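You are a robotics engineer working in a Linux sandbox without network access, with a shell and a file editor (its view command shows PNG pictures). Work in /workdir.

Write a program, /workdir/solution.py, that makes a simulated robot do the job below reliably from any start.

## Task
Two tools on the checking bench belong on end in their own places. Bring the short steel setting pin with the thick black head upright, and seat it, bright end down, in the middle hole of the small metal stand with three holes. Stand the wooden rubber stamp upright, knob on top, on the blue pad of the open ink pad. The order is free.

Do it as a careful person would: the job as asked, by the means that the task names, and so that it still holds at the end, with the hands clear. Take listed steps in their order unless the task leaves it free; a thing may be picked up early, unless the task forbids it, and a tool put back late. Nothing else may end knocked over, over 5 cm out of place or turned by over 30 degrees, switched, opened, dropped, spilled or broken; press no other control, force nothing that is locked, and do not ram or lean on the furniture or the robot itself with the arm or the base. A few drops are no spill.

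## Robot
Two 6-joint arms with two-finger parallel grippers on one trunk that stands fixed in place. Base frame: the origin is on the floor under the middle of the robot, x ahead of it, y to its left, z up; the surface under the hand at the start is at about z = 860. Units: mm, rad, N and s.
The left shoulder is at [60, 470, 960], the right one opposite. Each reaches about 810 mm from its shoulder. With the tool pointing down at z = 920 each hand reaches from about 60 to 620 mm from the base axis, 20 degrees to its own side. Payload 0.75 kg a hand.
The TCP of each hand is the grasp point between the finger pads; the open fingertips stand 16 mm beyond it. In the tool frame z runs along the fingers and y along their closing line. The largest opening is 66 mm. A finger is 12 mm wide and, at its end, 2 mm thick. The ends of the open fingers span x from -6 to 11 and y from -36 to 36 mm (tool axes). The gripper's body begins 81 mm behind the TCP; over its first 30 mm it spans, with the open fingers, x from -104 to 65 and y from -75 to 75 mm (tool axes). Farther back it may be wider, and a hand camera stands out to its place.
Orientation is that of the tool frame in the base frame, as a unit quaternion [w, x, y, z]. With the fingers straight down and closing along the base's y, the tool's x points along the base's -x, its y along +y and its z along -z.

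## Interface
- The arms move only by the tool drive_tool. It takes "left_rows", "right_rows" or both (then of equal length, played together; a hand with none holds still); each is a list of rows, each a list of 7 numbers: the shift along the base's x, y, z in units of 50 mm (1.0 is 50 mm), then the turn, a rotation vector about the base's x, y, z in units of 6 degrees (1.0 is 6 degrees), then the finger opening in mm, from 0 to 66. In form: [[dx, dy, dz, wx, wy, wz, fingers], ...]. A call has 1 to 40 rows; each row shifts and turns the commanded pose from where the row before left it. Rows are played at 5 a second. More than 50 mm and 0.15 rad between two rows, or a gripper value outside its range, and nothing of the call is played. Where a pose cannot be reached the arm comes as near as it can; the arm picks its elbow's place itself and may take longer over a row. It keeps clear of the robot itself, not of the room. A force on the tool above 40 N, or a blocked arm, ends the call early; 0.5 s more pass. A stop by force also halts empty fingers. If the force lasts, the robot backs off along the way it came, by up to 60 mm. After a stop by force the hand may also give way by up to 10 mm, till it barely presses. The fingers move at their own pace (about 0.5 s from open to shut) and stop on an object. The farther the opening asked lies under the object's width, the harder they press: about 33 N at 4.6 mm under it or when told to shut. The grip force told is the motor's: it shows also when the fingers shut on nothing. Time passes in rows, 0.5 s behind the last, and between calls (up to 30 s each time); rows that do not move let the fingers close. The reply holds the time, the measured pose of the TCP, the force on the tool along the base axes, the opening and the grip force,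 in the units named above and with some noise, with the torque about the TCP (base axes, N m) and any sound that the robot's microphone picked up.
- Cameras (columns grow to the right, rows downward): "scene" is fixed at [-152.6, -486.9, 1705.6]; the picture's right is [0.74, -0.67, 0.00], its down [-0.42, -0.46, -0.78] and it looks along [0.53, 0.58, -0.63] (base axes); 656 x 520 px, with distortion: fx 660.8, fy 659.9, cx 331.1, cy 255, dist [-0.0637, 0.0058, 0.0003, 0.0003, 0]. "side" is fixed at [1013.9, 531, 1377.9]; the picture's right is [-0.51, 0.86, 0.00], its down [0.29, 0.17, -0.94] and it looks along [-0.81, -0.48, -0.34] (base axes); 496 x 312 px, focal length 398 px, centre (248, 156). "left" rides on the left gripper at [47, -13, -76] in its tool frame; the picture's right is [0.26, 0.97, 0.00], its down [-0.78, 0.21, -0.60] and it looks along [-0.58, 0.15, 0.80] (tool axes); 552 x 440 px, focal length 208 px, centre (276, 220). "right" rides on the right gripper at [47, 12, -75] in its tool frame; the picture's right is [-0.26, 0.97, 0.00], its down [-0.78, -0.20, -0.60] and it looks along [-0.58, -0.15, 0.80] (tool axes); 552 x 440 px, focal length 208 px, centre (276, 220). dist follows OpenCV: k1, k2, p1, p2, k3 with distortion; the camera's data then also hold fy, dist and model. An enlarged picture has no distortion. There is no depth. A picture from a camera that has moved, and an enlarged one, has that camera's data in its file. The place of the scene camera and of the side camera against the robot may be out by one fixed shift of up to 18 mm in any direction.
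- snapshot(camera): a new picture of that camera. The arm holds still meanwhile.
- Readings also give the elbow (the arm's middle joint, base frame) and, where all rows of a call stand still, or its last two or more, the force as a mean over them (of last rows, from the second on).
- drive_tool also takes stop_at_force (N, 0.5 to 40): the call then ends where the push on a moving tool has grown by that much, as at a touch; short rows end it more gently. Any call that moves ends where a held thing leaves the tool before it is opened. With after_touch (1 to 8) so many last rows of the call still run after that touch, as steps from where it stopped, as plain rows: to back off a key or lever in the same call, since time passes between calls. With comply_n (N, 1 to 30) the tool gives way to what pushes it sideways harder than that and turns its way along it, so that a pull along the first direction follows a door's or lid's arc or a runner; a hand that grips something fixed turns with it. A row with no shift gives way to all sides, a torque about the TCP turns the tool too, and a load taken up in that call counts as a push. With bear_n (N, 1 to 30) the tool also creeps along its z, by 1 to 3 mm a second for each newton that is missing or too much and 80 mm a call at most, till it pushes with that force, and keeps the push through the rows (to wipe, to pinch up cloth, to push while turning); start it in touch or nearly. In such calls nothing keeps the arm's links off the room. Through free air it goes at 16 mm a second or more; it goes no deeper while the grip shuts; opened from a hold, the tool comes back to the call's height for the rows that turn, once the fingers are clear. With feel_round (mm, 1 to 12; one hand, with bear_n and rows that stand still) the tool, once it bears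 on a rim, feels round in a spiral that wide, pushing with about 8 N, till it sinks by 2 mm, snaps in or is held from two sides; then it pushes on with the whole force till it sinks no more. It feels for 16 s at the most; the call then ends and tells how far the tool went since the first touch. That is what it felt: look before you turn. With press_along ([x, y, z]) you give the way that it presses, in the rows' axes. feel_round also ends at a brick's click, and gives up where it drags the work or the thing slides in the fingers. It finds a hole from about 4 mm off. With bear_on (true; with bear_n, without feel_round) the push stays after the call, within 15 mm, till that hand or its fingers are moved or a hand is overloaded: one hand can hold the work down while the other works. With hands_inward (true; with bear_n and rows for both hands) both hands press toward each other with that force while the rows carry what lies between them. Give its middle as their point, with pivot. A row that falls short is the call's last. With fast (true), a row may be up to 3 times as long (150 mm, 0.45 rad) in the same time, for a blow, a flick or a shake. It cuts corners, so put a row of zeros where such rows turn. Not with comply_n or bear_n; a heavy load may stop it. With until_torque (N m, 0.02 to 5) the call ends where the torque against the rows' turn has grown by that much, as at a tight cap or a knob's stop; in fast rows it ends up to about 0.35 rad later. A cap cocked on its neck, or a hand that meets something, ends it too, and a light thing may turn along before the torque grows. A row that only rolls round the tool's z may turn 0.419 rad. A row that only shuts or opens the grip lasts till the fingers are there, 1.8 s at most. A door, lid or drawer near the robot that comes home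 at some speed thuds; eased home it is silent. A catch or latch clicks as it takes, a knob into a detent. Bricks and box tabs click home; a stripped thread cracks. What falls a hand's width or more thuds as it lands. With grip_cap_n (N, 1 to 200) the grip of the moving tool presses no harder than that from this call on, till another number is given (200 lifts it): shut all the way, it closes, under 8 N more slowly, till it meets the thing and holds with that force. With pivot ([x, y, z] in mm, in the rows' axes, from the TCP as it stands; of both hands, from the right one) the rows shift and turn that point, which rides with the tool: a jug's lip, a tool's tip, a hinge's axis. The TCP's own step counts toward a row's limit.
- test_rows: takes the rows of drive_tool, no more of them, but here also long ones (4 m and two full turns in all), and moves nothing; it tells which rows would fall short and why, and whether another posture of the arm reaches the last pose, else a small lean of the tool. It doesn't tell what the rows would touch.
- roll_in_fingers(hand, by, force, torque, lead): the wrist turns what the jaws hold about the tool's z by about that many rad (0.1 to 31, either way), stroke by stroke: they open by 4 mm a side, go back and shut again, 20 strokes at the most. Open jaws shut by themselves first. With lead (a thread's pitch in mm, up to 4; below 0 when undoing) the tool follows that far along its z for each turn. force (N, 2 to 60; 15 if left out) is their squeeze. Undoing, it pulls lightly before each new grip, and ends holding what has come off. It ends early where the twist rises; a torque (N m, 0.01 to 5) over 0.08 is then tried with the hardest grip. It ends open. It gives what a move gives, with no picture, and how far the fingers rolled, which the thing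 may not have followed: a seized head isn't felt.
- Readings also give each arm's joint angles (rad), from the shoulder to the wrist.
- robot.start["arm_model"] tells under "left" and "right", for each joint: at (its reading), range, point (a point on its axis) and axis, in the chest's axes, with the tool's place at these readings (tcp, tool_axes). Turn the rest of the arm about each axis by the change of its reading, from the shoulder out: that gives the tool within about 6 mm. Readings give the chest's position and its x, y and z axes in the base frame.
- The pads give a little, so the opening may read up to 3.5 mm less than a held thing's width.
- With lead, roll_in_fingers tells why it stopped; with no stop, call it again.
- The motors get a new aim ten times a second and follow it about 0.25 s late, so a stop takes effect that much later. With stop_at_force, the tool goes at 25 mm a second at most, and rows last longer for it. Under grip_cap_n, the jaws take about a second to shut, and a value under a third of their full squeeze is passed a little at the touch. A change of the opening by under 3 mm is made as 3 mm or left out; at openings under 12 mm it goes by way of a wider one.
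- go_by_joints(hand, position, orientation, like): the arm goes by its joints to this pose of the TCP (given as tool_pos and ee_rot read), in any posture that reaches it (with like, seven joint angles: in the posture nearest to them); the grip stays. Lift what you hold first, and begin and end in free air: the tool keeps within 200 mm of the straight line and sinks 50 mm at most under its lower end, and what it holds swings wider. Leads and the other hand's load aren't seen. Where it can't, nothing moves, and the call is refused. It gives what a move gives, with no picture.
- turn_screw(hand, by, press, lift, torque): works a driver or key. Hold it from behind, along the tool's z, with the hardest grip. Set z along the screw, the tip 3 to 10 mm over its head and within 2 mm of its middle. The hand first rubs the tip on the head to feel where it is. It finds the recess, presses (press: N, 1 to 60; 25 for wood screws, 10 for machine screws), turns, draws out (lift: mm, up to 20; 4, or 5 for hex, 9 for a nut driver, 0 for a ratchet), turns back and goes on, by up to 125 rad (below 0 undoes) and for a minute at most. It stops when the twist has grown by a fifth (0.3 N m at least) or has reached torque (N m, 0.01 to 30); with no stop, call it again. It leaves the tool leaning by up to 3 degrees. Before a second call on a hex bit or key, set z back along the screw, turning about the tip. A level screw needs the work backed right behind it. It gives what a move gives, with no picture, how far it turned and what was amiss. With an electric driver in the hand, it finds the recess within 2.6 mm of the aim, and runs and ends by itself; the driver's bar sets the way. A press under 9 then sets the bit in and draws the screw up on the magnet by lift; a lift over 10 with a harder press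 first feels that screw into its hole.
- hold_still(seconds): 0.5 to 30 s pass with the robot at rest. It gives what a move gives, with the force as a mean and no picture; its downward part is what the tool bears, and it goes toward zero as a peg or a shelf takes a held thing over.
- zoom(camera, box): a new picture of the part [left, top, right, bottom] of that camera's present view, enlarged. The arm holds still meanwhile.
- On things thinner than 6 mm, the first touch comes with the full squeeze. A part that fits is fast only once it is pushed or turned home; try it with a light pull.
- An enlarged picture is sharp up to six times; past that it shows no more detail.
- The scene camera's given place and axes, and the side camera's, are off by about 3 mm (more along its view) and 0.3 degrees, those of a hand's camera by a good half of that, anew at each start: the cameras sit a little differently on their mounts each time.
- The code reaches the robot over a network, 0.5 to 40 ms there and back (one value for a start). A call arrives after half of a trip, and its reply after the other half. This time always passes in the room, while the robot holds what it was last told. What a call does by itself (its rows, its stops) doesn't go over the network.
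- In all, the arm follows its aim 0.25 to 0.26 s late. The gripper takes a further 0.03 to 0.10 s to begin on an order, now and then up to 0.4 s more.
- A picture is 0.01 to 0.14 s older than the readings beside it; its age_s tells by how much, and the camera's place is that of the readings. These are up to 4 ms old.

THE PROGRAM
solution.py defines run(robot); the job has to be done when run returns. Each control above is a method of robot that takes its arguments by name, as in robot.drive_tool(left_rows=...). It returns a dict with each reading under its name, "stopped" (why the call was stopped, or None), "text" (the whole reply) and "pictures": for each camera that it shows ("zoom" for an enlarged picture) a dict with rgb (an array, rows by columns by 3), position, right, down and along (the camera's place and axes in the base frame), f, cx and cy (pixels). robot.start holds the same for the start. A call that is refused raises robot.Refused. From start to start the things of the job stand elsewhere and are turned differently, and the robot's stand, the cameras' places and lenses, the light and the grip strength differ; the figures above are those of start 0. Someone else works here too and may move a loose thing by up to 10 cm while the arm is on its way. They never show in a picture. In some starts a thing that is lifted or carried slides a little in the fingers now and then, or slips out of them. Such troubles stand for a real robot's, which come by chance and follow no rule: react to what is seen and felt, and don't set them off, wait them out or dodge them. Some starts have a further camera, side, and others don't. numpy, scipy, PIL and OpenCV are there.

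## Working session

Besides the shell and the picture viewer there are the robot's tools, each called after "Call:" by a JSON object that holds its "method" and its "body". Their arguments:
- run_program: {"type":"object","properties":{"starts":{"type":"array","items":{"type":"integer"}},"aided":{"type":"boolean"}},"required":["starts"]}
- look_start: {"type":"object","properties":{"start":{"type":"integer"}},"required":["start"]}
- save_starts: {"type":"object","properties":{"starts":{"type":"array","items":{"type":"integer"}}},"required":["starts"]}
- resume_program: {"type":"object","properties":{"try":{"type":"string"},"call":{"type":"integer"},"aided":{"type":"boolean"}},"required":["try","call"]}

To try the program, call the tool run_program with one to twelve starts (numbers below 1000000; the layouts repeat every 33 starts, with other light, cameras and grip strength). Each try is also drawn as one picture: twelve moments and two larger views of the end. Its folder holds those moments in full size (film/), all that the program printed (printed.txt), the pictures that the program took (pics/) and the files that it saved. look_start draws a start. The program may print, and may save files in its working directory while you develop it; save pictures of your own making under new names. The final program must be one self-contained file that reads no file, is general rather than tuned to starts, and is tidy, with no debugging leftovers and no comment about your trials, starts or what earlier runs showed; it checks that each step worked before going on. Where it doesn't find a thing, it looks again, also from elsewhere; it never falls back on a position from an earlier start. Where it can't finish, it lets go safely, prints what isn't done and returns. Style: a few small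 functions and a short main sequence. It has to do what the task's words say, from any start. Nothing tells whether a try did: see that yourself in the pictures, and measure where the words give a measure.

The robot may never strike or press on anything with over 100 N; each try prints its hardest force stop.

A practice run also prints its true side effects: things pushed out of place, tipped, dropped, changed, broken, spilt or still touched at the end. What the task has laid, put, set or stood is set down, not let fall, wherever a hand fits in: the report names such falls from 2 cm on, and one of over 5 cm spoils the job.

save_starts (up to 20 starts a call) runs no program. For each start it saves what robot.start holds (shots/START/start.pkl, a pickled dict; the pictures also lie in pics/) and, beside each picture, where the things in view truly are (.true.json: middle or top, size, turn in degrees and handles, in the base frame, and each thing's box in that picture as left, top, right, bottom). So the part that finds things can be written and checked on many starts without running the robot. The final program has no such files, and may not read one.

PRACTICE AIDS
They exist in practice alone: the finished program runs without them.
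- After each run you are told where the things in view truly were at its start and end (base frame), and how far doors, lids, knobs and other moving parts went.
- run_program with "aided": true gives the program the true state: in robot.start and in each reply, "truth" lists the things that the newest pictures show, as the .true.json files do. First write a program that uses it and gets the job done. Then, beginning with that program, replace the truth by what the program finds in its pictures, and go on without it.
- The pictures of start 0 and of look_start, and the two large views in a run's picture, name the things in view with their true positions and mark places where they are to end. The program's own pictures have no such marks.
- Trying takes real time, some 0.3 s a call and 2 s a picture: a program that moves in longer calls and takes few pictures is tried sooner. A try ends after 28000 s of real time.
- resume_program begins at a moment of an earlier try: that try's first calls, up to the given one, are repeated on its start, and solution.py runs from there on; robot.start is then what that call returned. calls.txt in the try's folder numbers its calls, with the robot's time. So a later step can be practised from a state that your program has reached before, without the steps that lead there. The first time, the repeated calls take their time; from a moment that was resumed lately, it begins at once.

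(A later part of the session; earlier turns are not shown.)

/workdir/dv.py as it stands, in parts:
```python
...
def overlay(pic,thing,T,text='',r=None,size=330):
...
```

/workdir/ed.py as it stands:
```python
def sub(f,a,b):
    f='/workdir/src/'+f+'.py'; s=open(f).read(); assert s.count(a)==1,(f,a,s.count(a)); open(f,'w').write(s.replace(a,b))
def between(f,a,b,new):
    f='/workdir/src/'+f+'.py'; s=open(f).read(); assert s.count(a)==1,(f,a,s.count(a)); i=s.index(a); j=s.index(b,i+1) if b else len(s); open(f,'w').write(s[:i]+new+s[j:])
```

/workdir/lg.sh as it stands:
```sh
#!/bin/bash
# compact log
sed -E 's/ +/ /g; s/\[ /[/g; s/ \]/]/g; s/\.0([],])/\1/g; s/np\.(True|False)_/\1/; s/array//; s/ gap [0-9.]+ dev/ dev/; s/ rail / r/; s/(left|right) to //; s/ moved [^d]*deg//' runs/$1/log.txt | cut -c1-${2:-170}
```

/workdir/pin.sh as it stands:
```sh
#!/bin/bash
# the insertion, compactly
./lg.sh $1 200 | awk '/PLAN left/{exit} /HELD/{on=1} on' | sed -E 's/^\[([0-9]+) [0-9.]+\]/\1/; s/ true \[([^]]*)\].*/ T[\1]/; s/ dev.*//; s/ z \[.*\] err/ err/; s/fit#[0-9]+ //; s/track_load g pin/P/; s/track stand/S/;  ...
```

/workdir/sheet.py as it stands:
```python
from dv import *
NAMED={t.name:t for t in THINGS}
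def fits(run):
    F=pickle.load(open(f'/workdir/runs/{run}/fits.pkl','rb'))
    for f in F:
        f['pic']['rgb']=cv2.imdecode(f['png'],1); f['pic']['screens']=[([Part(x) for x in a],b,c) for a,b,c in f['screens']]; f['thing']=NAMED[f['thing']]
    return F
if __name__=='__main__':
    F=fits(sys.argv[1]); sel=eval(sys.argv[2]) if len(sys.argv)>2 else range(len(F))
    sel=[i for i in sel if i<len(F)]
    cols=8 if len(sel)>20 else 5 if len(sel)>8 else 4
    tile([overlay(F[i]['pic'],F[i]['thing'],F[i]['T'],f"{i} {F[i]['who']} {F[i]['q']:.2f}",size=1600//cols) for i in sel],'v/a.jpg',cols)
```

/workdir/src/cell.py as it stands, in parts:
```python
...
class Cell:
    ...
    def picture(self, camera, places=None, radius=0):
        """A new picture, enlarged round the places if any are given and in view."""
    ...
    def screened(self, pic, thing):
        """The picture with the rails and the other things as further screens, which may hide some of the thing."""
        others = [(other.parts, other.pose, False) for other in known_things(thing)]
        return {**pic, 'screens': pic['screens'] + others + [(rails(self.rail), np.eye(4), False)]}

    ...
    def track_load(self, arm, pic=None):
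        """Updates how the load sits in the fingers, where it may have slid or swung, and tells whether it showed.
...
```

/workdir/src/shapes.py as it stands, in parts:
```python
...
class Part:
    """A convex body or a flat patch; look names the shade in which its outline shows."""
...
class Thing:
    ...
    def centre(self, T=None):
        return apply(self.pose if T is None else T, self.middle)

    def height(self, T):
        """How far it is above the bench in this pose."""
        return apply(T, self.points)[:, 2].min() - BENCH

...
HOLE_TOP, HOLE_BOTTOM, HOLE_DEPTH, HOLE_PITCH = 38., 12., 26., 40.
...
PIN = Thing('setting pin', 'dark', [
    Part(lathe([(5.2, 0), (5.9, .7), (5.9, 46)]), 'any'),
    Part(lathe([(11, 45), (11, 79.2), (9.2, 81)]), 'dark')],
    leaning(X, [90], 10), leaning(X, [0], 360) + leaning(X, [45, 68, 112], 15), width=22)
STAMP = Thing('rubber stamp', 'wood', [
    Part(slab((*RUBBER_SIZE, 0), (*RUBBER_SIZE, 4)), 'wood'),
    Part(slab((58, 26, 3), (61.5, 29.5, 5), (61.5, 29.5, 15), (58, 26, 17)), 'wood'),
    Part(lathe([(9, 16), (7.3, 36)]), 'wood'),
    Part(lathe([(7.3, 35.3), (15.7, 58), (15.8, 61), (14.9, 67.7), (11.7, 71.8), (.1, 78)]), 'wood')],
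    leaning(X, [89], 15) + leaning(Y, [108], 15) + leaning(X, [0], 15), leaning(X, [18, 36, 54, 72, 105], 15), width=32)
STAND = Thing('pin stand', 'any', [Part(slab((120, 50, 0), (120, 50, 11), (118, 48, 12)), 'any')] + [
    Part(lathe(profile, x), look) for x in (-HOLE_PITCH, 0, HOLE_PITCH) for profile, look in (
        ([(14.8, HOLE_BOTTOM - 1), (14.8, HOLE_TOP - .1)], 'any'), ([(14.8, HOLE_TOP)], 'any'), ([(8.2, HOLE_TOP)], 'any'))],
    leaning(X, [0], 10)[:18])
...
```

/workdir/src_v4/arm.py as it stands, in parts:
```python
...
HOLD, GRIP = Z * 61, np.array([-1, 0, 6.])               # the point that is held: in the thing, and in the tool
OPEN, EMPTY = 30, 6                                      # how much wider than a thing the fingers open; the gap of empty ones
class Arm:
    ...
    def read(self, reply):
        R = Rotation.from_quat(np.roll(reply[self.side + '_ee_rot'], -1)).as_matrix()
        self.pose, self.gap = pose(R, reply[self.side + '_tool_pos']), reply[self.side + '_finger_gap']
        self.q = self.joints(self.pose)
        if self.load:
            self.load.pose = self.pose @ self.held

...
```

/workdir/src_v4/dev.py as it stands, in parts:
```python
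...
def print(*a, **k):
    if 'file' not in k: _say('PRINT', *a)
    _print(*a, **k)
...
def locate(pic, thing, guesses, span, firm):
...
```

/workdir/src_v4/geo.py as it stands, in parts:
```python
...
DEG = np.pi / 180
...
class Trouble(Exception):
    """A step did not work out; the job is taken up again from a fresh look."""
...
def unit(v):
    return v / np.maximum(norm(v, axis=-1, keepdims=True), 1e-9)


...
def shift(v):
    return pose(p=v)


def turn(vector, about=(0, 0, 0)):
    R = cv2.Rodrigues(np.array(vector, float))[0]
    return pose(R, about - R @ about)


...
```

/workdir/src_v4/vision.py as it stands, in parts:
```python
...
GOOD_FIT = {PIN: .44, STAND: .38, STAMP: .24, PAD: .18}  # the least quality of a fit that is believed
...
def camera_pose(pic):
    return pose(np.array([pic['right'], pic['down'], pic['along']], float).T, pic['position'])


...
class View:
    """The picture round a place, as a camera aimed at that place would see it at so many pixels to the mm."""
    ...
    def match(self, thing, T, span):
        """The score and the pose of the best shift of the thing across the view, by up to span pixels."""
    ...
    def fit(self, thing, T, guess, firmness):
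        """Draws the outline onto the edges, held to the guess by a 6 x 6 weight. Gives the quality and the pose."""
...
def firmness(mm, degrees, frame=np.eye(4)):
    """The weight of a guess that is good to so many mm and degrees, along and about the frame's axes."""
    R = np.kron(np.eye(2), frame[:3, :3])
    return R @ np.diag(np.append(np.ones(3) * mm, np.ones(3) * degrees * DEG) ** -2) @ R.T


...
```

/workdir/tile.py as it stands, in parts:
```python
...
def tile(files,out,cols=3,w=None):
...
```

```bash
cd /workdir; ./pin.sh 024_start83 230 | sed -n '5,42p'
```

```text
47 move [420.2 -287.4 966.7] err [0.3 1.3 0.1] 0.2deg F [-10.1 -9.1 -0.9]
48 P q=0.58 [426.4 -288.8 944.5] tilt 2 T[424, -281, 947] | P q=0.57 [426.5 -288.8 944.5] tilt 2 T[424, -281, 947] | H [-1.6 0.4 6.5] [-86. -0. -51.] | S q=0.32 [439.2 -282.3 874.1] tilt 2 T[430, -270, 879] | SIGHT [1.1 -0.4 36.4]
49 move [420.1 -287.4 961.9] err [-0.9 -0.5 0.2] 0.5deg F [1.3 4.2 4.7]
50 P q=0.56 [425.4 -290.8 939.9] tilt 1 T[423, -283, 943] | P q=0.54 [425.3 -290.7 939.8] tilt 1 T[423, -283, 943] | H [-1.6 0.4 6.5] [-86. -0. -51.] | S q=0.34 [439.4 -282.2 874.1] tilt 2 T[430, -270, 879] | PRINT the pin stand i
51 grip right 0 -> 21.0
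52 move [418.9 -288.4 983.1] err [0.6 0.5 2.1] 0.3deg F [-0.2 -0.9 -11.3]
53 swing [353.2 -249.2 988.4] err [0.9 2.6 0.3] r510.0
55 examine stand q=0.55 [428.6 -277.7 872.] tilt 2 T[430, -270, 879]
56 P q=0.51 [357.6 -249. 964.1] tilt 13 T[352, -240, 971] | H [-3.6 -0.3 10.4] [-80. -1. -60.]
57 swing [419.9 -272.6 972.3] err [-2.8 -2.1 -1.4] r510.0
58 P q=0.60 [421.5 -276.8 948.1] tilt 8 T[418, -269, 952] | P q=0.40 [427.3 -279. 947.1] tilt 3 T[418, -269, 952] | H [-1.8 0.3 6.7] [-86. -0. -51.] | S q=0.60 [432.1 -279.7 875.] tilt 2 T[430, -270, 879] | SIGHT [1.5 16.7 39.6]
59 move [427.8 -275.4 963.7] err [0.6 0.6 0.2] 0.3deg F [1.3 3. 5.7]
60 P q=0.59 [435.4 -277.1 941.8] tilt 3 T[431, -269, 944] | P q=0.57 [435.5 -277.1 941.8] tilt 3 T[431, -269, 944] | H [-1.8 0.3 6.6] [-86. -0. -51.] | S q=0.59 [432.2 -279.7 876.5] tilt 2 T[430, -270, 879] | SIGHT [0.3 -1.7 31.9]
61 move [427.6 -275.6 960.8] err [0.5 -0.1 0.7] 0.5deg F [2.4 0.6 3.9]
62 P q=0.57 [437.2 -279.4 938.] tilt 3 T[431, -270, 942] | P q=0.56 [434.6 -277.9 939.2] tilt 2 T[431, -270, 942] | H [-1.7 0.3 6.6] [-86. -0. -51.] | S q=0.60 [431.7 -279.8 876.] tilt 2 T[430, -270, 879] | SIGHT [-0.1 -1.7 29.7]
63 move [426.9 -275.7 958.1] err [-0.3 -0.5 -1.7] 0.4deg F [-0.4 -1.5 3.]
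64 P q=0.58 [438.1 -280.9 933.5] tilt 3 T[429, -270, 937] | P q=0.55 [433.2 -278.4 934.2] tilt 3 T[429, -270, 937] | H [-3.5 -0.6 10.8] [-84. 0. -55.] | S q=0.62 [432.4 -279.7 876.2] tilt 2 T[430, -270, 879] | SIGHT [-3.7 -6.2 23.
65 move [423.4 -273.6 953.6] err [0.3 0.4 4.4] 0.6deg F [-1.3 -0.8 -10.4]
66 P q=0.55 [433.2 -277. 934.3] tilt 4 T[426, -267, 939] | P q=0.55 [434.7 -277.6 934.7] tilt 2 T[426, -267, 939] | H [-3.5 -0.6 10.8] [-84. 0. -55.] | S q=0.61 [432. -279.6 876.2] tilt 2 T[430, -270, 879] | SIGHT [0.2 -2. 25.1]
67 move [422.2 -273.6 957.2] err [0.5 1.5 0.7] 0.5deg F [3.4 5.5 -7.2]
68 P q=0.57 [433.6 -276.1 934.5] tilt 2 T[425, -266, 939] | P q=0.58 [433.9 -276.3 934.6] tilt 2 T[425, -266, 939] | H [-3.4 -0.6 10.8] [-84. 0. -55.] | S q=0.61 [432.3 -279.4 876.] tilt 2 T[430, -270, 879] | SIGHT [1.6 -0.7 25.2]
69 move! [422.8 -274. 957.1] err [0.6 1.2 0.8] 0.3deg F [5.3 9.2 -2.]
70 P q=0.58 [433.5 -277.1 934.4] tilt 2 T[425, -267, 939] | P q=0.58 [433.8 -277.2 934.4] tilt 2 T[425, -267, 939] | H [-3.5 -0.7 10.8] [-84. 0. -55.] | S q=0.61 [431.9 -279.5 875.9] tilt 2 T[430, -270, 879] | SIGHT [0.6 -0.8 25.1
71 move [422.6 -273.7 956.9] err [0.4 -0.4 1.] 0.5deg F [4.6 2.9 1.]
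72 P q=0.56 [433.6 -278.5 934.4] tilt 2 T[425, -268, 938] | P q=0.58 [433.9 -278.7 934.5] tilt 2 T[425, -268, 938] | H [-3.5 -0.7 10.8] [-84. 0. -55.] | S q=0.61 [432.1 -280. 876.] tilt 2 T[430, -270, 879] | SIGHT [-0.6 -1. 25.1]
73 move! [422.8 -273.5 957.] err [0.2 -0.8 1.] 0.4deg F [-6.9 -11.1 4.6]
74 P q=0.57 [433.8 -278.7 934.4] tilt 3 T[425, -268, 939] | P q=0.58 [433.7 -278.6 934.4] tilt 2 T[425, -268, 939] | H [-3.5 -0.7 10.9] [-84. 0. -55.] | S q=0.61 [431.9 -279.4 875.9] tilt 2 T[430, -270, 879] | SIGHT [-1.3 -0.5 25.
75 move! [422.8 -272.6 956.8] err [0.6 -1.4 1.1] 0.4deg F [-3.7 -5.6 7.7]
76 EASE
77 move [423.3 -272.8 970.9] err [-1.1 -1.3 -3.6] 0.9deg F [0.6 -1. -11.8]
78 P q=0.58 [430.6 -277.9 943.6] tilt 7 T[424, -269, 948] | P q=0.56 [432.5 -278.9 944.] tilt 3 T[424, -269, 948] | H [-3.5 -0.7 10.9] [-84. 0. -55.] | S q=0.58 [431.3 -279.4 876.3] tilt 2 T[430, -270, 879] | SIGHT [-1.6 0.8 34.2]
79 move [423.1 -273.2 963.5] err [0.2 -1.7 -1.9] 0.4deg F [0.3 3.5 6.2]
80 P q=0.57 [432.1 -278.8 937.6] tilt 7 T[425, -269, 942] | P q=0.55 [434.1 -279.8 938.] tilt 3 T[425, -269, 942] | H [-3.5 -0.7 10.9] [-84. 0. -55.] | S q=0.60 [431.9 -279.8 875.9] tilt 2 T[430, -270, 879] | SIGHT [-2.1 -0.5 28.6
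81 move [423.2 -273.6 958.1] err [-0.6 1.1 0.] 0.5deg F [1.9 2.6 3.6]
82 P q=0.56 [433.4 -277. 934.5] tilt 2 T[425, -266, 939] | P q=0.56 [433.2 -276.9 934.5] tilt 2 T[425, -266, 939] | H [-3.5 -0.7 10.9] [-84. 0. -55.] | S q=0.60 [431.9 -279.5 876.] tilt 2 T[430, -270, 879] | SIGHT [0.7 0. 25.]
83 move! [423. -273.7 957.] err [0.1 0.7 1.] 0.3deg F [1.8 0.2 5.3]
84 P q=0.57 [433.9 -277.4 934.5] tilt 2 T[425, -267, 939] | P q=0.58 [434.1 -277.5 934.5] tilt 2 T[425, -267, 939] | H [-3.5 -0.7 10.9] [-84. 0. -55.] | S q=0.61 [432.8 -279.9 876.] tilt 2 T[430, -270, 879] | SIGHT [0.6 -0.4 25.1]
85 move [423.3 -274.2 957.] err [0.4 -0.6 1.] 0.4deg F [-1.3 -1.9 6.9]
```

```bash
cd /workdir; cat > t35.py <<'E'
from sheet import *
A=fits('024_start83')
sel=[f for f in A if f['who']=='track_load' and f['call'] in (60,64,82)]
ims=[overlay(f['pic'],f['thing'],f['T'],f"{f['call']} {f['q']:.2f}",size=640,r=50) for f in (sel[0],sel[2],sel[3])]
B=fits('024_start81'); C=fits('024_start91'); D=fits('024_start94')
for F in (B,C,D):
    f=[f for f in F if f['who']=='track_load' and f['thing'] is PIN][5]
    ims.append(overlay(f['pic'],f['thing'],f['T'],f"{f['call']} {f['q']:.2f}",size=640,r=50))
tile(ims,'v/a.jpg',3)
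E
export OMP_NUM_THREADS=1; python3 t35.py
```

```text
(no output)
```

View /workdir/v/a.jpg

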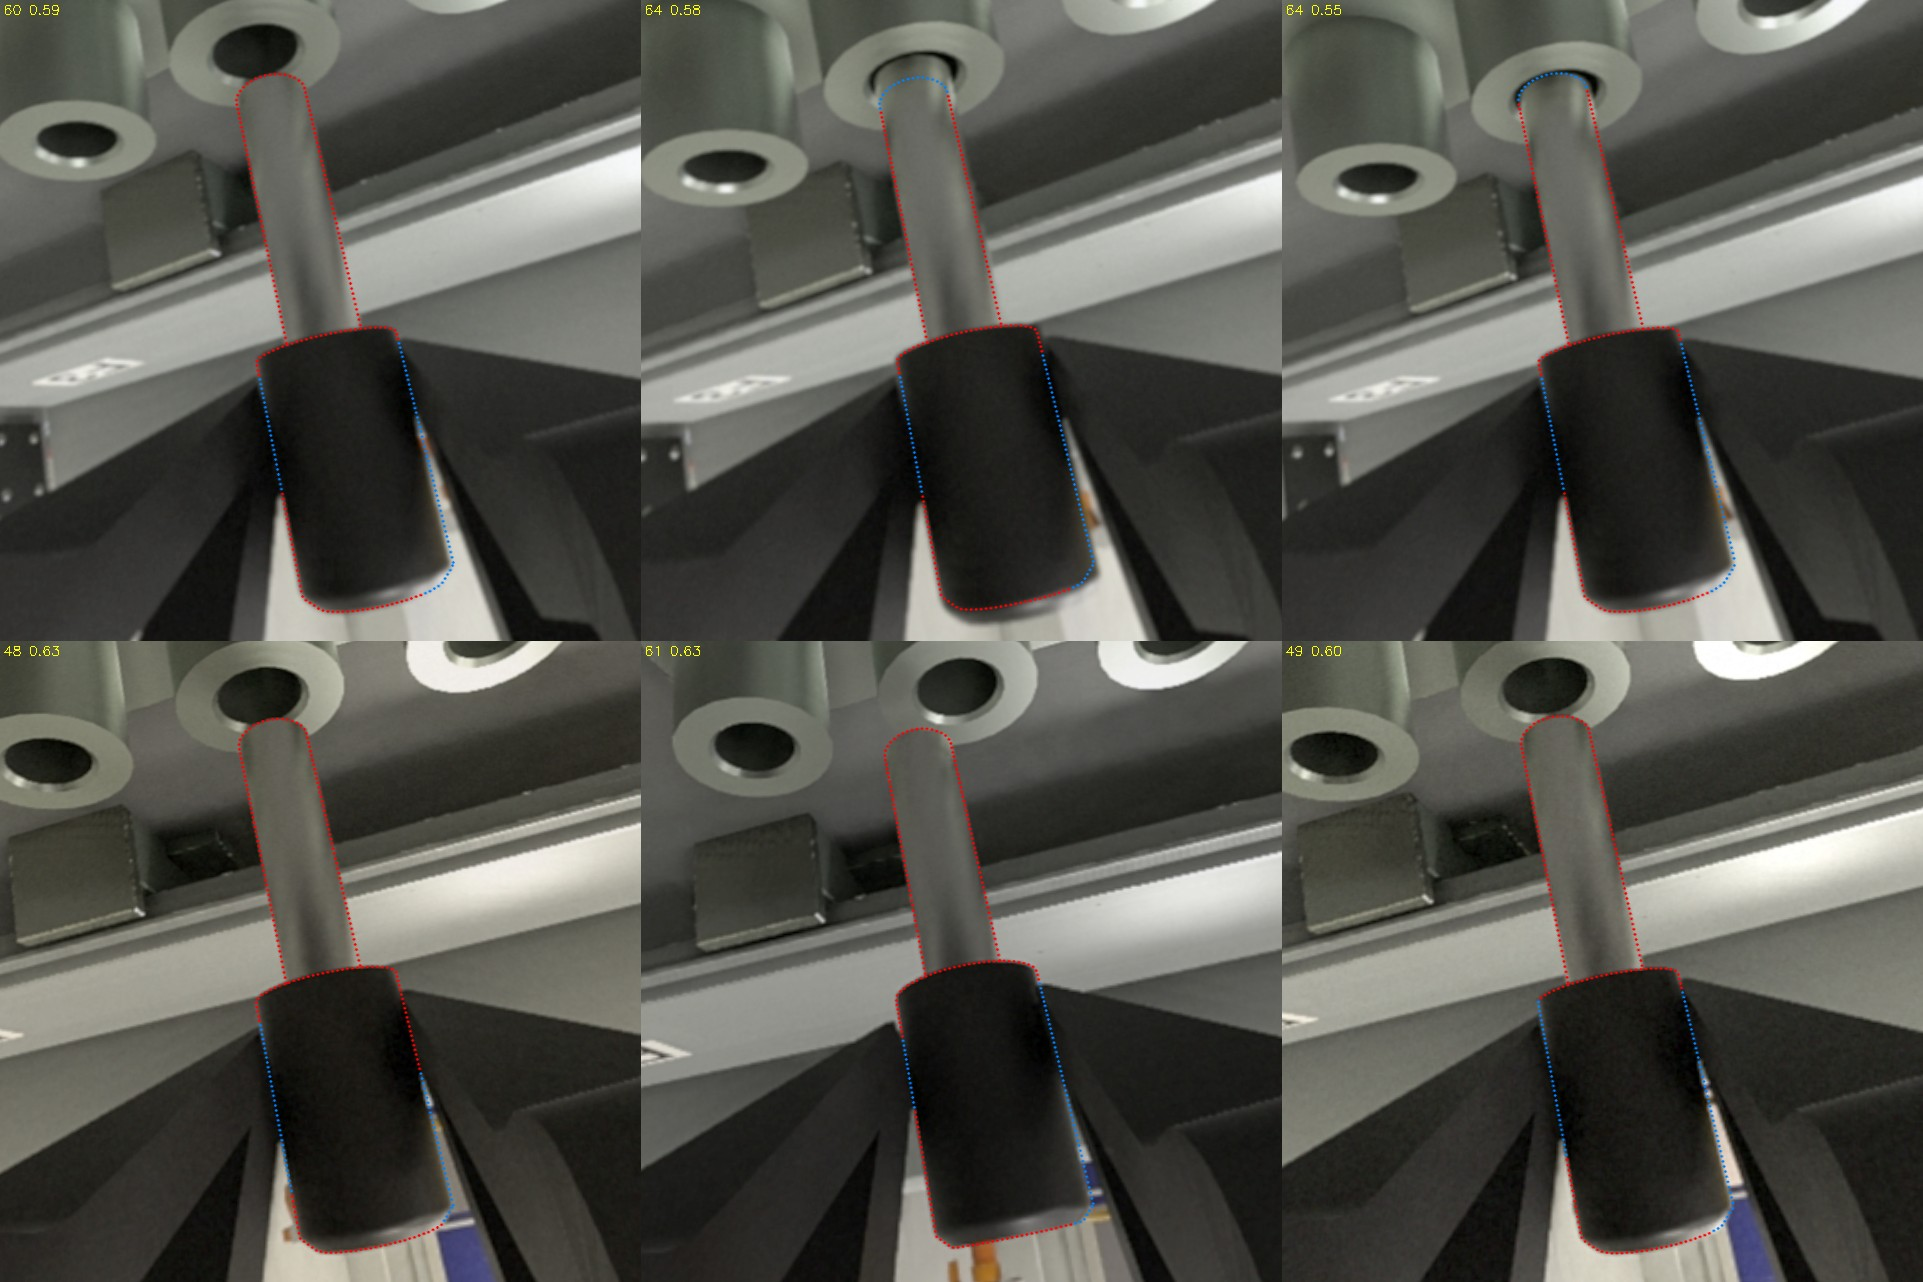

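```bash
cd /workdir; cat > t36.py <<'E'
import os; os.environ['PARTS']='geo shapes vision arm'
from sheet import *
import glob
def variant(f, prev, lower, keep, wider):
    pic=dict(f['pic'])
    scr=[(p, (T@shift(-Z*lower) if len(p)==len(STAND.parts) else T), b) for p,T,b in pic['screens']]
    p,tool,b=scr[0]; scr[0]=([Part(x.points+Y*np.sign(x.points[:,1].mean())*wider) for x in p],tool,b)
    pic['screens']=scr
    held=inv(tool)@f['guesses'][0] if prev is None else prev
    swings=[Y*a for a in (0,-10,10,-20,20,-32,32,-45,45)]
    q,T=locate(pic,PIN,[tool@turn(s*DEG,GRIP)@held for s in swings],15,firmness((6,3,6),10,tool))
    if keep and prev is not None:
        q0,T0=locate(pic,PIN,[tool@held],4,firmness(keep[0],keep[1],tool))
        if q0>q-keep[2]: q,T=q0,T0
    return q,T,inv(tool)@T
V=eval(sys.argv[2])
res={k:[] for k in range(len(V))}
for d in sorted(sum([glob.glob('runs/'+x) for x in sys.argv[1].split()],[])):
    F=fits(d.split('/')[1])
    F=[f for f in F if not (f['who']=='track_load' and f['span']==4)]
    idx=[i for i,f in enumerate(F[:-1]) if f['who']=='track_load' and f['thing'] is PIN][:24]
    for k,v in enumerate(V):
        prev=None; last=-9; out=[]
        for i in idx:
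            if i-last>2: prev=None
            last=i
            q,T,prev=variant(F[i],prev,*v)
            g=F[i+1]
            if g['thing'] is STAND and g['call']==F[i]['call'] and g['q']>.38:
                tp,ts=F[i]['truth']['setting pin'],F[i]['truth']['pin stand']
                h=tp['centre'][2]-40.5-898
                loc=inv(g['T'])@T; est=loc[:2,3]
                yaw=np.arctan2(g['T'][1,0],g['T'][0,0]); est=turn(Z*yaw)[:2,:2]@est
                e=est-(np.array(tp['centre'][:2])-ts['centre'][:2])
                if tp['tilt']<=2 and -4<h<8: res[k].append((*e,loc[2,3]-HOLE_TOP-h,q)); out.append(f'{norm(e):.1f}')
        print(d[-11:],k,' '.join(out),flush=True)
for k in res:
    r=np.array(res[k]); n=norm(r[:,:2],axis=1); print(V[k],len(r),'mean',r.mean(0),'std',r.std(0),'p50/90/max',np.percentile(n,[50,90,100]),'>2:',(n>2).sum(),'minq %.2f'%r[:,3].min())
E
export OMP_NUM_THREADS=1; V='[(0,None,0),(2.5,None,0),(2.5,None,2),(2.5,None,4),(2.5,(.3,.3,.03),2),(2.5,(.3,.3,.03),4)]'; (python3 t36.py '023_*' "$V" > v/a.txt & python3 t36.py '024_* 022_start7*' "$V" > v/b.txt; wait); tail -n6 v/a.txt v/b.txt; grep -hE "start(83)" v/a.txt v/b.txt
```

```text
==> v/a.txt <==
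(0, None, 0) 71 mean [ 0.43 -0.37  0.12  0.61] std [1.59 0.81 0.42 0.03] p50/90/max [0.73 2.72 7.34] >2: 9 minq 0.55
(2.5, None, 0) 71 mean [-0.14 -0.14  0.08  0.62] std [1.   0.48 0.38 0.03] p50/90/max [0.65 1.39 5.58] >2: 5 minq 0.55
(2.5, None, 2) 71 mean [-0.12 -0.1  -0.    0.63] std [1.66 0.83 0.39 0.03] p50/90/max [ 0.72  1.88 10.3 ] >2: 6 minq 0.56
(2.5, None, 4) 71 mean [ 0.01 -0.16 -0.02  0.62] std [1.89 0.92 0.39 0.03] p50/90/max [0.72 2.15 8.38] >2: 9 minq 0.55
(2.5, (0.3, 0.3, 0.03), 2) 71 mean [ 0.03 -0.09  0.05  0.62] std [0.52 0.43 0.38 0.03] p50/90/max [0.56 1.09 1.63] >2: 0 minq 0.55
(2.5, (0.3, 0.3, 0.03), 4) 71 mean [ 0.41 -0.33 -0.04  0.61] std [1.71 1.16 0.46 0.04] p50/90/max [ 0.62  1.42 10.02] >2: 3 minq 0.53

==> v/b.txt <==
(0, None, 0) 75 mean [ 0.57 -0.5  -0.07  0.62] std [2.3  1.13 0.54 0.03] p50/90/max [ 0.71  2.97 11.12] >2: 15 minq 0.55
(2.5, None, 0) 75 mean [-0.15 -0.2  -0.04  0.62] std [1.23 0.52 0.44 0.04] p50/90/max [0.72 1.74 7.74] >2: 6 minq 0.54
(2.5, None, 2) 75 mean [ 0.82 -0.58 -0.17  0.62] std [3.15 1.38 0.62 0.04] p50/90/max [ 1.01  7.1  12.67] >2: 19 minq 0.54
(2.5, None, 4) 75 mean [ 1.05 -0.69 -0.21  0.62] std [3.35 1.51 0.64 0.04] p50/90/max [ 1.02  8.09 14.08] >2: 22 minq 0.54
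(2.5, (0.3, 0.3, 0.03), 2) 75 mean [ 0.58 -0.4  -0.1   0.62] std [2.4  1.13 0.58 0.04] p50/90/max [0.69 2.38 9.49] >2: 9 minq 0.52
(2.5, (0.3, 0.3, 0.03), 4) 75 mean [ 1.08 -0.61 -0.18  0.61] std [2.9  1.37 0.64 0.04] p50/90/max [0.71 8.78 9.45] >2: 14 minq 0.52
023_start83 0 0.5 0.9 0.9 3.7
023_start83 1 0.5 0.9 0.7 0.6
023_start83 2 0.8 1.0 8.2 10.3
023_start83 3 0.8 1.0 8.4 8.0
023_start83 4 0.4 1.0 0.3 0.4
023_start83 5 0.3 1.0 0.2 0.4
024_start83 0 1.2 2.0 4.6 1.3 2.6 0.1 0.2 9.6 0.2 9.3 0.7 0.7 3.7 10.2 2.7 0.2
024_start83 1 1.2 2.0 1.1 7.7 0.4 0.2 1.4 1.1 1.2 1.2 0.7 0.3 0.3 1.0 0.8 1.3
024_start83 2 1.5 1.9 12.7 2.4 0.9 9.7 9.0 9.1 1.1 1.0 12.6 9.2 8.7 7.4 6.6 1.1
024_start83 3 1.5 1.8 12.4 2.0 0.8 9.7 9.7 9.3 0.9 9.4 14.1 9.5 8.8 7.1 6.5 1.2
024_start83 4 1.1 0.9 0.8 0.7 1.0 1.0 0.8 9.4 0.9 1.5 1.3 8.8 9.5 8.8 8.9 9.1
024_start83 5 1.1 0.9 0.8 0.7 1.1 1.0 9.3 9.2 9.2 8.8 8.8 8.7 9.5 8.8 8.9 9.0
```

```bash
cd /workdir; cat > t39.py <<'E'
import os; os.environ['PARTS']='geo shapes vision arm'
from sheet import *
import glob
# for every held-pin picture: qualities of fits pinned at several depths round the recorded solution, against the truth
rows=[]
for d in sorted(sum([glob.glob('runs/'+x) for x in sys.argv[1].split()],[])):
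    F=fits(d.split('/')[1]); F=[f for f in F if not (f['who']=='track_load' and f['span']==4)]
    idx=[i for i,f in enumerate(F[:-1]) if f['who']=='track_load' and f['thing'] is PIN and F[i+1]['thing'] is STAND and F[i+1]['q']>.45 and F[i+1]['call']==f['call']]
    n=0
    for i in idx:
        f,g=F[i],F[i+1]; tp,ts=f['truth']['setting pin'],f['truth']['pin stand']; h=tp['centre'][2]-40.5-898
        if tp['tilt']>2 or not -1<h<12: continue
        n+=1
        if n>3: break
        pic=dict(f['pic']); pic['screens']=[(p, (T@shift(-Z*2.5) if len(p)==len(STAND.parts) else T), b) for p,T,b in pic['screens']]
        T=f['T']; ray=unit(PIN.centre(T)-pic['position'])
        def err(T):
            est=(inv(g['T'])@T)[:2,3]; yaw=np.arctan2(g['T'][1,0],g['T'][0,0])
            return (turn(Z*yaw)[:2,:2]@est-(np.array(tp['centre'][:2])-ts['centre'][:2]))@unit(ray[:2])
        if abs(err(T))>1.5: continue
        view=View(pic,PIN.centre(T),1.15*PIN.radius+4,2.5); out=[]
        for dd in (-6,-4,-2,0,2,4,6):
            G=shift(ray*dd)@T; q,T2=view.fit(PIN,G,G,firmness(.3,.3)); out.append(q)
        rows.append(np.array(out)-out[3])
        if n==1: print(d[-11:],'%.2f'%out[3],rows[-1])
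print(np.percentile(rows,[0,10,50,90,100],axis=0).round(3))
E
export OMP_NUM_THREADS=1; python3 t39.py '023_* 024_*' > v/a.txt & python3 t39.py '022_* 021_*' > v/b.txt; wait; cat v/a.txt v/b.txt
```

```text
023_start81 0.60 [-0.27 -0.23 -0.15  0.   -0.09 -0.09 -0.06]
023_start82 0.62 [-0.3  -0.22 -0.14  0.   -0.08 -0.05 -0.09]
023_start83 0.58 [-0.28 -0.21 -0.16  0.   -0.08 -0.05 -0.1 ]
023_start84 0.64 [-0.32 -0.23 -0.15  0.   -0.07 -0.09 -0.13]
023_start85 0.59 [-0.26 -0.2  -0.15  0.   -0.12 -0.08 -0.13]
023_start86 0.61 [-0.24 -0.18 -0.13  0.   -0.09 -0.08 -0.08]
023_start88 0.54 [-0.22 -0.2  -0.15  0.   -0.08 -0.03 -0.09]
023_start89 0.63 [-0.26 -0.21 -0.16  0.   -0.08 -0.08 -0.14]
023_start91 0.65 [-0.3  -0.25 -0.18  0.   -0.1  -0.12 -0.1 ]
023_start92 0.59 [-0.26 -0.21 -0.13  0.   -0.08 -0.07 -0.05]
023_start93 0.57 [-0.23 -0.18 -0.14  0.   -0.06 -0.03 -0.08]
023_start94 0.58 [-0.24 -0.2  -0.15  0.   -0.08 -0.05 -0.11]
024_start81 0.62 [-0.29 -0.24 -0.15  0.   -0.09 -0.06 -0.11]
024_start83 0.58 [-0.28 -0.21 -0.14  0.   -0.08 -0.06 -0.12]
024_start84 0.62 [-0.29 -0.22 -0.16  0.   -0.08 -0.07 -0.13]
024_start91 0.64 [-0.29 -0.21 -0.13  0.   -0.1  -0.14 -0.07]
024_start92 0.57 [-0.26 -0.19 -0.13  0.   -0.07 -0.03 -0.05]
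024_start94 0.61 [-0.27 -0.21 -0.14  0.   -0.1  -0.06 -0.14]
[[-0.35 -0.29 -0.18  0.   -0.13 -0.16 -0.17]
 [-0.32 -0.25 -0.18  0.   -0.12 -0.13 -0.15]
 [-0.28 -0.22 -0.15  0.   -0.09 -0.07 -0.11]
 [-0.25 -0.19 -0.13  0.   -0.07 -0.04 -0.06]
 [-0.22 -0.15 -0.12  0.   -0.06 -0.03 -0.05]]
021_start19 0.59 [-0.27 -0.21 -0.13  0.   -0.09 -0.05 -0.11]
021_start23 0.66 [-0.29 -0.23 -0.17  0.   -0.1  -0.1  -0.12]
021_start37 0.61 [-0.28 -0.21 -0.14  0.   -0.07 -0.05 -0.09]
021_start59 0.59 [-0.28 -0.2  -0.14  0.   -0.1  -0.04 -0.14]
022_start63 0.62 [-0.29 -0.22 -0.16  0.   -0.08 -0.06 -0.14]
022_start66 0.60 [-0.27 -0.23 -0.16  0.   -0.08 -0.07 -0.13]
022_start68 0.62 [-0.27 -0.2  -0.14  0.   -0.11 -0.09 -0.09]
022_start69 0.64 [-0.3  -0.24 -0.18  0.   -0.11 -0.09 -0.16]
022_start72 0.62 [-0.3  -0.23 -0.16  0.   -0.08 -0.07 -0.11]
022_start74 0.67 [-0.35 -0.26 -0.17  0.   -0.11 -0.09 -0.15]
022_start76 0.61 [-0.3  -0.22 -0.15  0.   -0.08 -0.05 -0.14]
022_start77 0.63 [-0.31 -0.22 -0.15  0.   -0.07 -0.07 -0.17]
022_start79 0.67 [-0.32 -0.25 -0.16  0.   -0.1  -0.1  -0.15]
022_start80 0.61 [-0.28 -0.22 -0.15  0.   -0.09 -0.06 -0.1 ]
[[-0.36 -0.28 -0.18  0.   -0.12 -0.14 -0.18]
 [-0.34 -0.26 -0.18  0.   -0.11 -0.1  -0.17]
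 [-0.3  -0.24 -0.16  0.   -0.1  -0.07 -0.14]
 [-0.28 -0.21 -0.14  0.   -0.08 -0.05 -0.1 ]
 [-0.25 -0.2  -0.12  0.   -0.06 -0.04 -0.08]]
```

```bash
cd /workdir; python3 - <<'E'
s=open('t36.py').read()
a=s.index('    if keep and prev'); b=s.index('    return q,T,inv')
s=s[:a]+'''    if keep:
        nearer=shift(4.5*unit(pic['position']-PIN.centre(T)))@T
        C=[(*locate(pic,PIN,[G],4,firmness(.3,.3)),bo) for G,bo in ((tool@held,keep[0]),(nearer,0))[:keep[2]]]+[(q,T,0)]
        q,T=max(C,key=lambda c:c[0]+c[2]-keep[1]*norm(PIN.centre(c[1])-pic['position']))[:2]
'''+s[b:]
s=s.replace('-4<h<8','-5<h<30')
open('t40.py','w').write(s)
E
export OMP_NUM_THREADS=1; V='[(0,(.03,.015,1),0),(0,(.03,.015,2),0),(2.5,(.03,.015,2),0)]'; (python3 t40.py '023_* 021_*' "$V" > v/a.txt & python3 t40.py '024_* 022_*' "$V" > v/b.txt; wait); tail -n3 v/a.txt v/b.txt; grep -hE "start(83)" v/a.txt v/b.txt
```

```text
==> v/a.txt <==
(0, (0.03, 0.015, 1), 0) 126 mean [ 0.01 -0.2   0.15  0.61] std [0.63 0.5  0.4  0.03] p50/90/max [0.57 1.31 2.73] >2: 4 minq 0.54
(0, (0.03, 0.015, 2), 0) 126 mean [ 0.01 -0.2   0.15  0.61] std [0.63 0.5  0.4  0.03] p50/90/max [0.57 1.31 2.73] >2: 4 minq 0.54
(2.5, (0.03, 0.015, 2), 0) 126 mean [ 0.02 -0.19  0.15  0.61] std [0.63 0.5  0.4  0.03] p50/90/max [0.57 1.31 2.73] >2: 4 minq 0.54

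==> v/b.txt <==
(0, (0.03, 0.015, 1), 0) 130 mean [-0.23 -0.18  0.12  0.61] std [0.69 0.47 0.36 0.03] p50/90/max [0.67 1.31 2.39] >2: 2 minq 0.52
(0, (0.03, 0.015, 2), 0) 130 mean [-0.23 -0.18  0.12  0.61] std [0.69 0.47 0.36 0.03] p50/90/max [0.67 1.31 2.39] >2: 2 minq 0.52
(2.5, (0.03, 0.015, 2), 0) 130 mean [-0.23 -0.18  0.12  0.61] std [0.69 0.47 0.36 0.03] p50/90/max [0.67 1.32 2.39] >2: 2 minq 0.53
023_start83 0 0.1 0.4 0.9 0.2 0.5 1.1
023_start83 1 0.1 0.4 0.9 0.2 0.5 1.1
023_start83 2 0.1 0.4 0.9 0.2 0.5 1.1
024_start83 0 0.9 0.6 0.8 0.8 1.2 1.1 0.9 1.3 1.6 1.2 1.8 1.4 1.5 0.9 1.4 1.3 1.2 1.3
024_start83 1 0.9 0.6 0.8 0.8 1.2 1.1 0.9 1.3 1.6 1.2 1.8 1.4 1.5 0.9 1.4 1.3 1.2 1.3
024_start83 2 0.9 0.6 0.7 0.8 1.2 1.2 0.9 1.3 1.6 1.2 1.8 1.5 1.5 0.9 1.4 1.3 1.2 1.3
```

```bash
cd /workdir; cat > e9.py <<'E'
from ed import *
between('cell','    def track_load(self','    # ---- moving','''    def track_load(self, arm, pic=None):
        """Updates how the load sits in the fingers, where it may have slid or swung, and tells whether it showed."""
        thing = arm.load
        if arm.gap < EMPTY:
            raise Trouble(f'the {thing.name} has left the fingers')
        pic = self.screened(pic or self.picture(arm.side, [thing.centre()], thing.radius + 20), thing)
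        tool = camera_pose(pic) @ inv(arm.mount)
        swings = [Y * angle for angle in (0, -10, 10, -20, 20, -32, 32, -45, 45)]
        swings += [12 * X, -12 * X, 12 * Z, -12 * Z] if thing is STAMP else []
        guesses = [tool @ turn(swing * DEG, GRIP) @ arm.held for swing in swings]
        quality, T = locate(pic, thing, guesses, 15, firmness((6, 3, 6), 10, tool))
        if thing is PIN:  # the sheen on its head can make it seem smaller, so a change must fit the better the further off it is
            unchanged = locate(pic, thing, guesses[:1], 4, firmness(.3, .3))
            further = norm(thing.centre(T) - pic['position']) - norm(thing.centre(unchanged[1]) - pic['position'])
            if unchanged[0] > max(quality - .03 - .015 * further, GOOD_FIT[thing]):
                quality, T = unchanged
        if quality > GOOD_FIT[thing]:
            arm.held, thing.pose = inv(tool) @ T, T
        return quality > GOOD_FIT[thing]

''')
E
python3 e9.py; ./lg.sh 024_start83 170 | sed -n '/DISPLACED rubber/,/PLAN left 0/p' | grep -v "^left_\|^right_" | cut -c1-165 | head -50;  ./lg.sh 024_start94 190 | sed -n '/DISPLACED rubber/,/cannot reach/p' | cut -c1-190
```

```text
[200 312.8] DISPLACED rubber stamp [-53.9 11.6 0.]
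[201 315.8] grip left 62 -> 61.9
[202 317.6] swing [411.7 30.7 956.8] z [56. 1. -83.] q [-1.1 0.6 1.2 0.6 1.1 -1.3] err [0.6 1.1 -1.7] r501.0 dev [-0. -3. 10. 4. -7. -3.]
[203 317.6] fit#171 track stamp q=0.14 c=[457.4 22.8 898.7] tilt 46 true [492, 20, 897] tilt 43 yaw -90.0
[203 317.6] PRINT the rubber stamp is no longer where it was
[204 319.1] grip left 66 -> 66.0
[205 322] move [381. 31.4 1009.] err [1.3 -1.8 2.] 0.4deg F [0.3 -0.3 -8.2] dev [-0. 42. 14. 10. -6. -7.]
[206 323.6] swing [392.8 30.6 1026.6] z [34. -0. -94.] q [-1. 0.6 0.9 0.3 1.5 -1.] err [-0.6 1.3 0.8] r501.0 dev [-8. -6. 29. 17. -14. -5.]
[208 323.6] fit#172 examine stamp q=0.49 c=[476.7 15.3 894.7] tilt 66 true [492, 20, 897] tilt 43 yaw -90.0
[208 323.6] RAIL 487.0
[208 323.6] CONFIRMED left rubber stamp False
[208 323.6] COST inf
[208 323.6] COST 4.7
[208 323.6] PLAN left 80 direct False
[209 327.8] grip left 62 -> 61.9
[210 329.8] swing [483.2 40.2 957.7] z [21. -41. -89.] q [-0.7 0.6 1.1 -0.2 1. -0.6] err [0. 1.8 1.] r487.0 dev [-6. -7. 10. 14. -3. -12.]
[211 329.8] fit#173 track stamp q=0.26 c=[491.7 17.2 903.1] tilt 67 true [492, 20, 897] tilt 43 yaw -90.0
[212 332.5] move [505.1 30.3 939.] err [0.3 -0.8 -1.3] 0.4deg F [-20.1 16.2 -3.6] dev [-7. -8. 32. 18. -20. -17.]
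[213 332.5] fit#174 track stamp q=0.28 c=[495. 19. 898.] tilt 65 true [492, 20, 897] tilt 43 yaw -90.0
[214 334.5] move [511. 24.2 919.5] err [-4.2 -5.7 10.6] 1.2deg F [-17.9 12.8 5.6] dev [-9. -19. 23. 1. -6. -10.]
[215 334.5] fit#175 track stamp q=0.29 c=[495.2 19.5 900.5] tilt 64 true [492, 20, 897] tilt 43 yaw -90.0
[216 336.5] move! [512.6 21.5 915.2] err [-5. -9. 15.] 1.7deg F [3.3 -11.1 23.4] dev [-28. -36. -4. -13. -5. -14.]
[217 336.5] fit#176 track stamp q=0.28 c=[496. 19.5 900.1] tilt 63 true [492, 20, 897] tilt 43 yaw -90.0
[218 338.5] move! [513.1 21.5 915.1] err [-4.6 -7.5 14.4] 1.7deg F [2.8 -13.4 30.5] dev [-38. -55. -6. -27. -8. -19.]
[219 338.5] fit#177 track stamp q=0.30 c=[496.5 19.4 899.9] tilt 61 true [493, 20, 897] tilt 43 yaw -90.0
[220 339.7] EASE
[220 339.7] PRINT the fingers do not get round the rubber stamp
[221 341.1] grip left 66 -> 65.2
[222 344] move [493.5 37.6 988.3] err [7. 4.9 -15.2] 1.7deg F [18.4 -17.1 0.2] dev [-8. 46. -2. 10. -10. -11.]
[223 346.2] swing [437.2 35.3 1026.1] z [48. -13. -87.] q [-1. 0.5 1.1 0.4 1.2 -0.8] err [-3.1 0.9 1.2] r487.0 dev [-3. 35. 11. 1. -12. -3.]
[225 346.2] fit#178 examine stamp q=0.60 c=[484.7 18.8 891.5] tilt 46 true [492, 20, 897] tilt 44 yaw -90.0
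[225 346.2] RAIL 505.0
[225 346.2] CONFIRMED left rubber stamp False
[225 346.2] COST inf
[225 346.2] COST 2.3
[225 346.2] PLAN left 80 direct False
[226 349.6] grip left 62 -> 61.9
[227 351.2] swing [465.9 20.3 956.9] z [55. -3. -83.] q [-1. 0.7 1. 0.5 1.1 -1.1] err [2.9 -1.2 2.4] r505.0 dev [-1. 6. -0. 1. 13. 8.]
[228 351.2] fit#179 track stamp q=0.63 c=[490. 21.5 889.3] tilt 46 true [492, 20, 897] tilt 44 yaw -90.0
[229 353.4] move [487.7 22.9 929.7] err [-1.1 2.3 -3.4] 0.7deg F [1.7 -4.8 5.7] dev [-8. 3. 2. 13. 8. -14.]
[230 353.4] fit#180 track stamp q=0.64 c=[491.4 24.1 891.1] tilt 46 true [492, 20, 897] tilt 44 yaw -90.0
[231 355] move [498.4 24.8 917.5] err [-0.4 -0.1 0.6] 0.4deg F [-11.4 14.2 1.] dev [-8. -2. 25. 12. 0. -15.]
[232 355] fit#181 track stamp q=0.64 c=[491.9 24.5 892.5] tilt 46 true [492, 20, 897] tilt 44 yaw -90.0
[233 356.4] move [503.4 25. 912.3] err [-1.1 -0.3 -0.] 0.2deg F [-14.1 17.8 -0.3] dev [-9. -5. 30. 16. -2. -13.]
[234 356.4] fit#182 track stamp q=0.64 c=[492.2 24.6 892.6] tilt 46 true [492, 20, 897] tilt 44 yaw -90.0
[235 358.2] grip left 0 -> 29.2
[236 360.6] move [460.7 23.4 918.4] err [-0.9 2. -5.1] 1.0deg F [13.9 -21. -1.8] dev [-2. 46. 7. 11. 2. -9.]
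[237 362.5] move [459.8 25.4 948.3] err [-1.1 -2.1 0.2] 0.6deg F [0.5 0.3 -9.] dev [-3. 44. 24. 11. -11. -10.]
[238 362.5] fit#183 track_load stamp q=0.42 c=[447.1 23. 929.3] tilt 46 true [448, 18, 934] tilt 43 yaw -92.0
[238 362.5] HELD True [-1.4 -0.3 5.7] axis [-99. -1. -17.] gap 29.2
[73 115.6] DISPLACED rubber stamp [-28.7 -65.8 0.]
[74 118.8] grip left 62 -> 61.9
[75 121] swing [459.8 12.2 966.] z [31. 1. -95.] q [-0.9 0.9 0.4 0.3 1.6 -0.9] err [0.3 2.1 0.5] r513.0 dev [-5. -21. 52. 9. -22. -7.]
[76 121] fit#47 track stamp q=0.01 c=[461.9 36.4 910.1] tilt 44 true [492, 70, 897] tilt 43 yaw -90.0
[76 121] PRINT the rubber stamp is no longer where it was
[77 122.9] grip left 66 -> 66.0
[77 122.9] PRINT the left arm cannot reach on from here
```

```bash
cd /workdir; ./lg.sh 024_start83 150 | grep -E "examine stamp"; cat > t35.py <<'E'
from sheet import *
A=fits('024_start83')
ims=[overlay(f['pic'],f['thing'],f['T'],f"{f['call']} {f['q']:.2f}",size=500) for f in (A[170],A[172],A[173],A[178])]
tile(ims,'v/a.jpg',4)
f=A[172]; pic=f['pic']
centre=np.mean([STAMP.centre(T) for T in f['guesses']],0)
coarse,fine=(View(pic,centre,1.15*STAMP.radius+30,s) for s in (1,2.5))
ranked=sorted(((*coarse.match(STAMP,T,30),T) for T in f['guesses']),key=first,reverse=True)
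for sc,T,G in ranked[:16]:
    q,T2=fine.fit(STAMP,T,G,f['firm']); print('%.2f'%sc,round(np.arccos(G[2,2])/DEG),'-> %.2f'%q,round(np.arccos(T2[2,2])/DEG),STAMP.centre(T2),'h %.0f'%STAMP.height(T2))
E
export OMP_NUM_THREADS=1; python3 t35.py
```

```text
[3 0] fit#1 examine stamp q=0.47 c=[504.3 27.7 894.1] tilt 39 true [492, 20, 897] tilt 43 yaw -90.0
[200 312.8] fit#170 examine stamp q=0.57 c=[485.1 19. 891.6] tilt 46 true [492, 20, 897] tilt 43 yaw -90.0
[208 323.6] fit#172 examine stamp q=0.49 c=[476.7 15.3 894.7] tilt 66 true [492, 20, 897] tilt 43 yaw -90.0
[225 346.2] fit#178 examine stamp q=0.60 c=[484.7 18.8 891.5] tilt 46 true [492, 20, 897] tilt 44 yaw -90.0
[257 389.8] fit#185 examine stamp q=0.59 c=[265.1 31.9 897.3] tilt 1 true [278, 34, 899] tilt 0 yaw -77.0
0.44 89 -> 0.18 85 [472.23  16.19 889.88] h 9
0.43 36 -> 0.29 33 [467.07  14.89 902.72] h 1
0.40 72 -> 0.29 71 [469.45  15.71 902.21] h 17
0.38 54 -> 0.21 51 [469.66  15.52 899.36] h 4
0.37 18 -> 0.26 12 [462.67  14.68 910.23] h 8
0.36 18 -> 0.17 22 [447.43  16.54 903.85] h 2
0.35 18 -> 0.18 19 [458.19  14.85 913.89] h 13
0.35 54 -> 0.04 51 [412.26  19.51 884.19] h -11
0.33 18 -> 0.08 22 [443.73  19.66 902.53] h 1
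0.33 18 -> 0.16 18 [454.97  17.3  917.38] h 15
0.33 36 -> 0.09 38 [433.11  17.03 895.36] h -4
0.33 36 -> 0.18 34 [459.85  15.08 909.64] h 9
0.32 108 -> 0.08 108 [454.77  15.86 895.17] h 12
0.32 36 -> 0.10 32 [443.76  21.39 902.74] h -1
0.31 72 -> 0.15 71 [465.2   13.67 906.12] h 19
0.31 0 -> 0.18 7 [449.57  18.76 915.87] h 14
```

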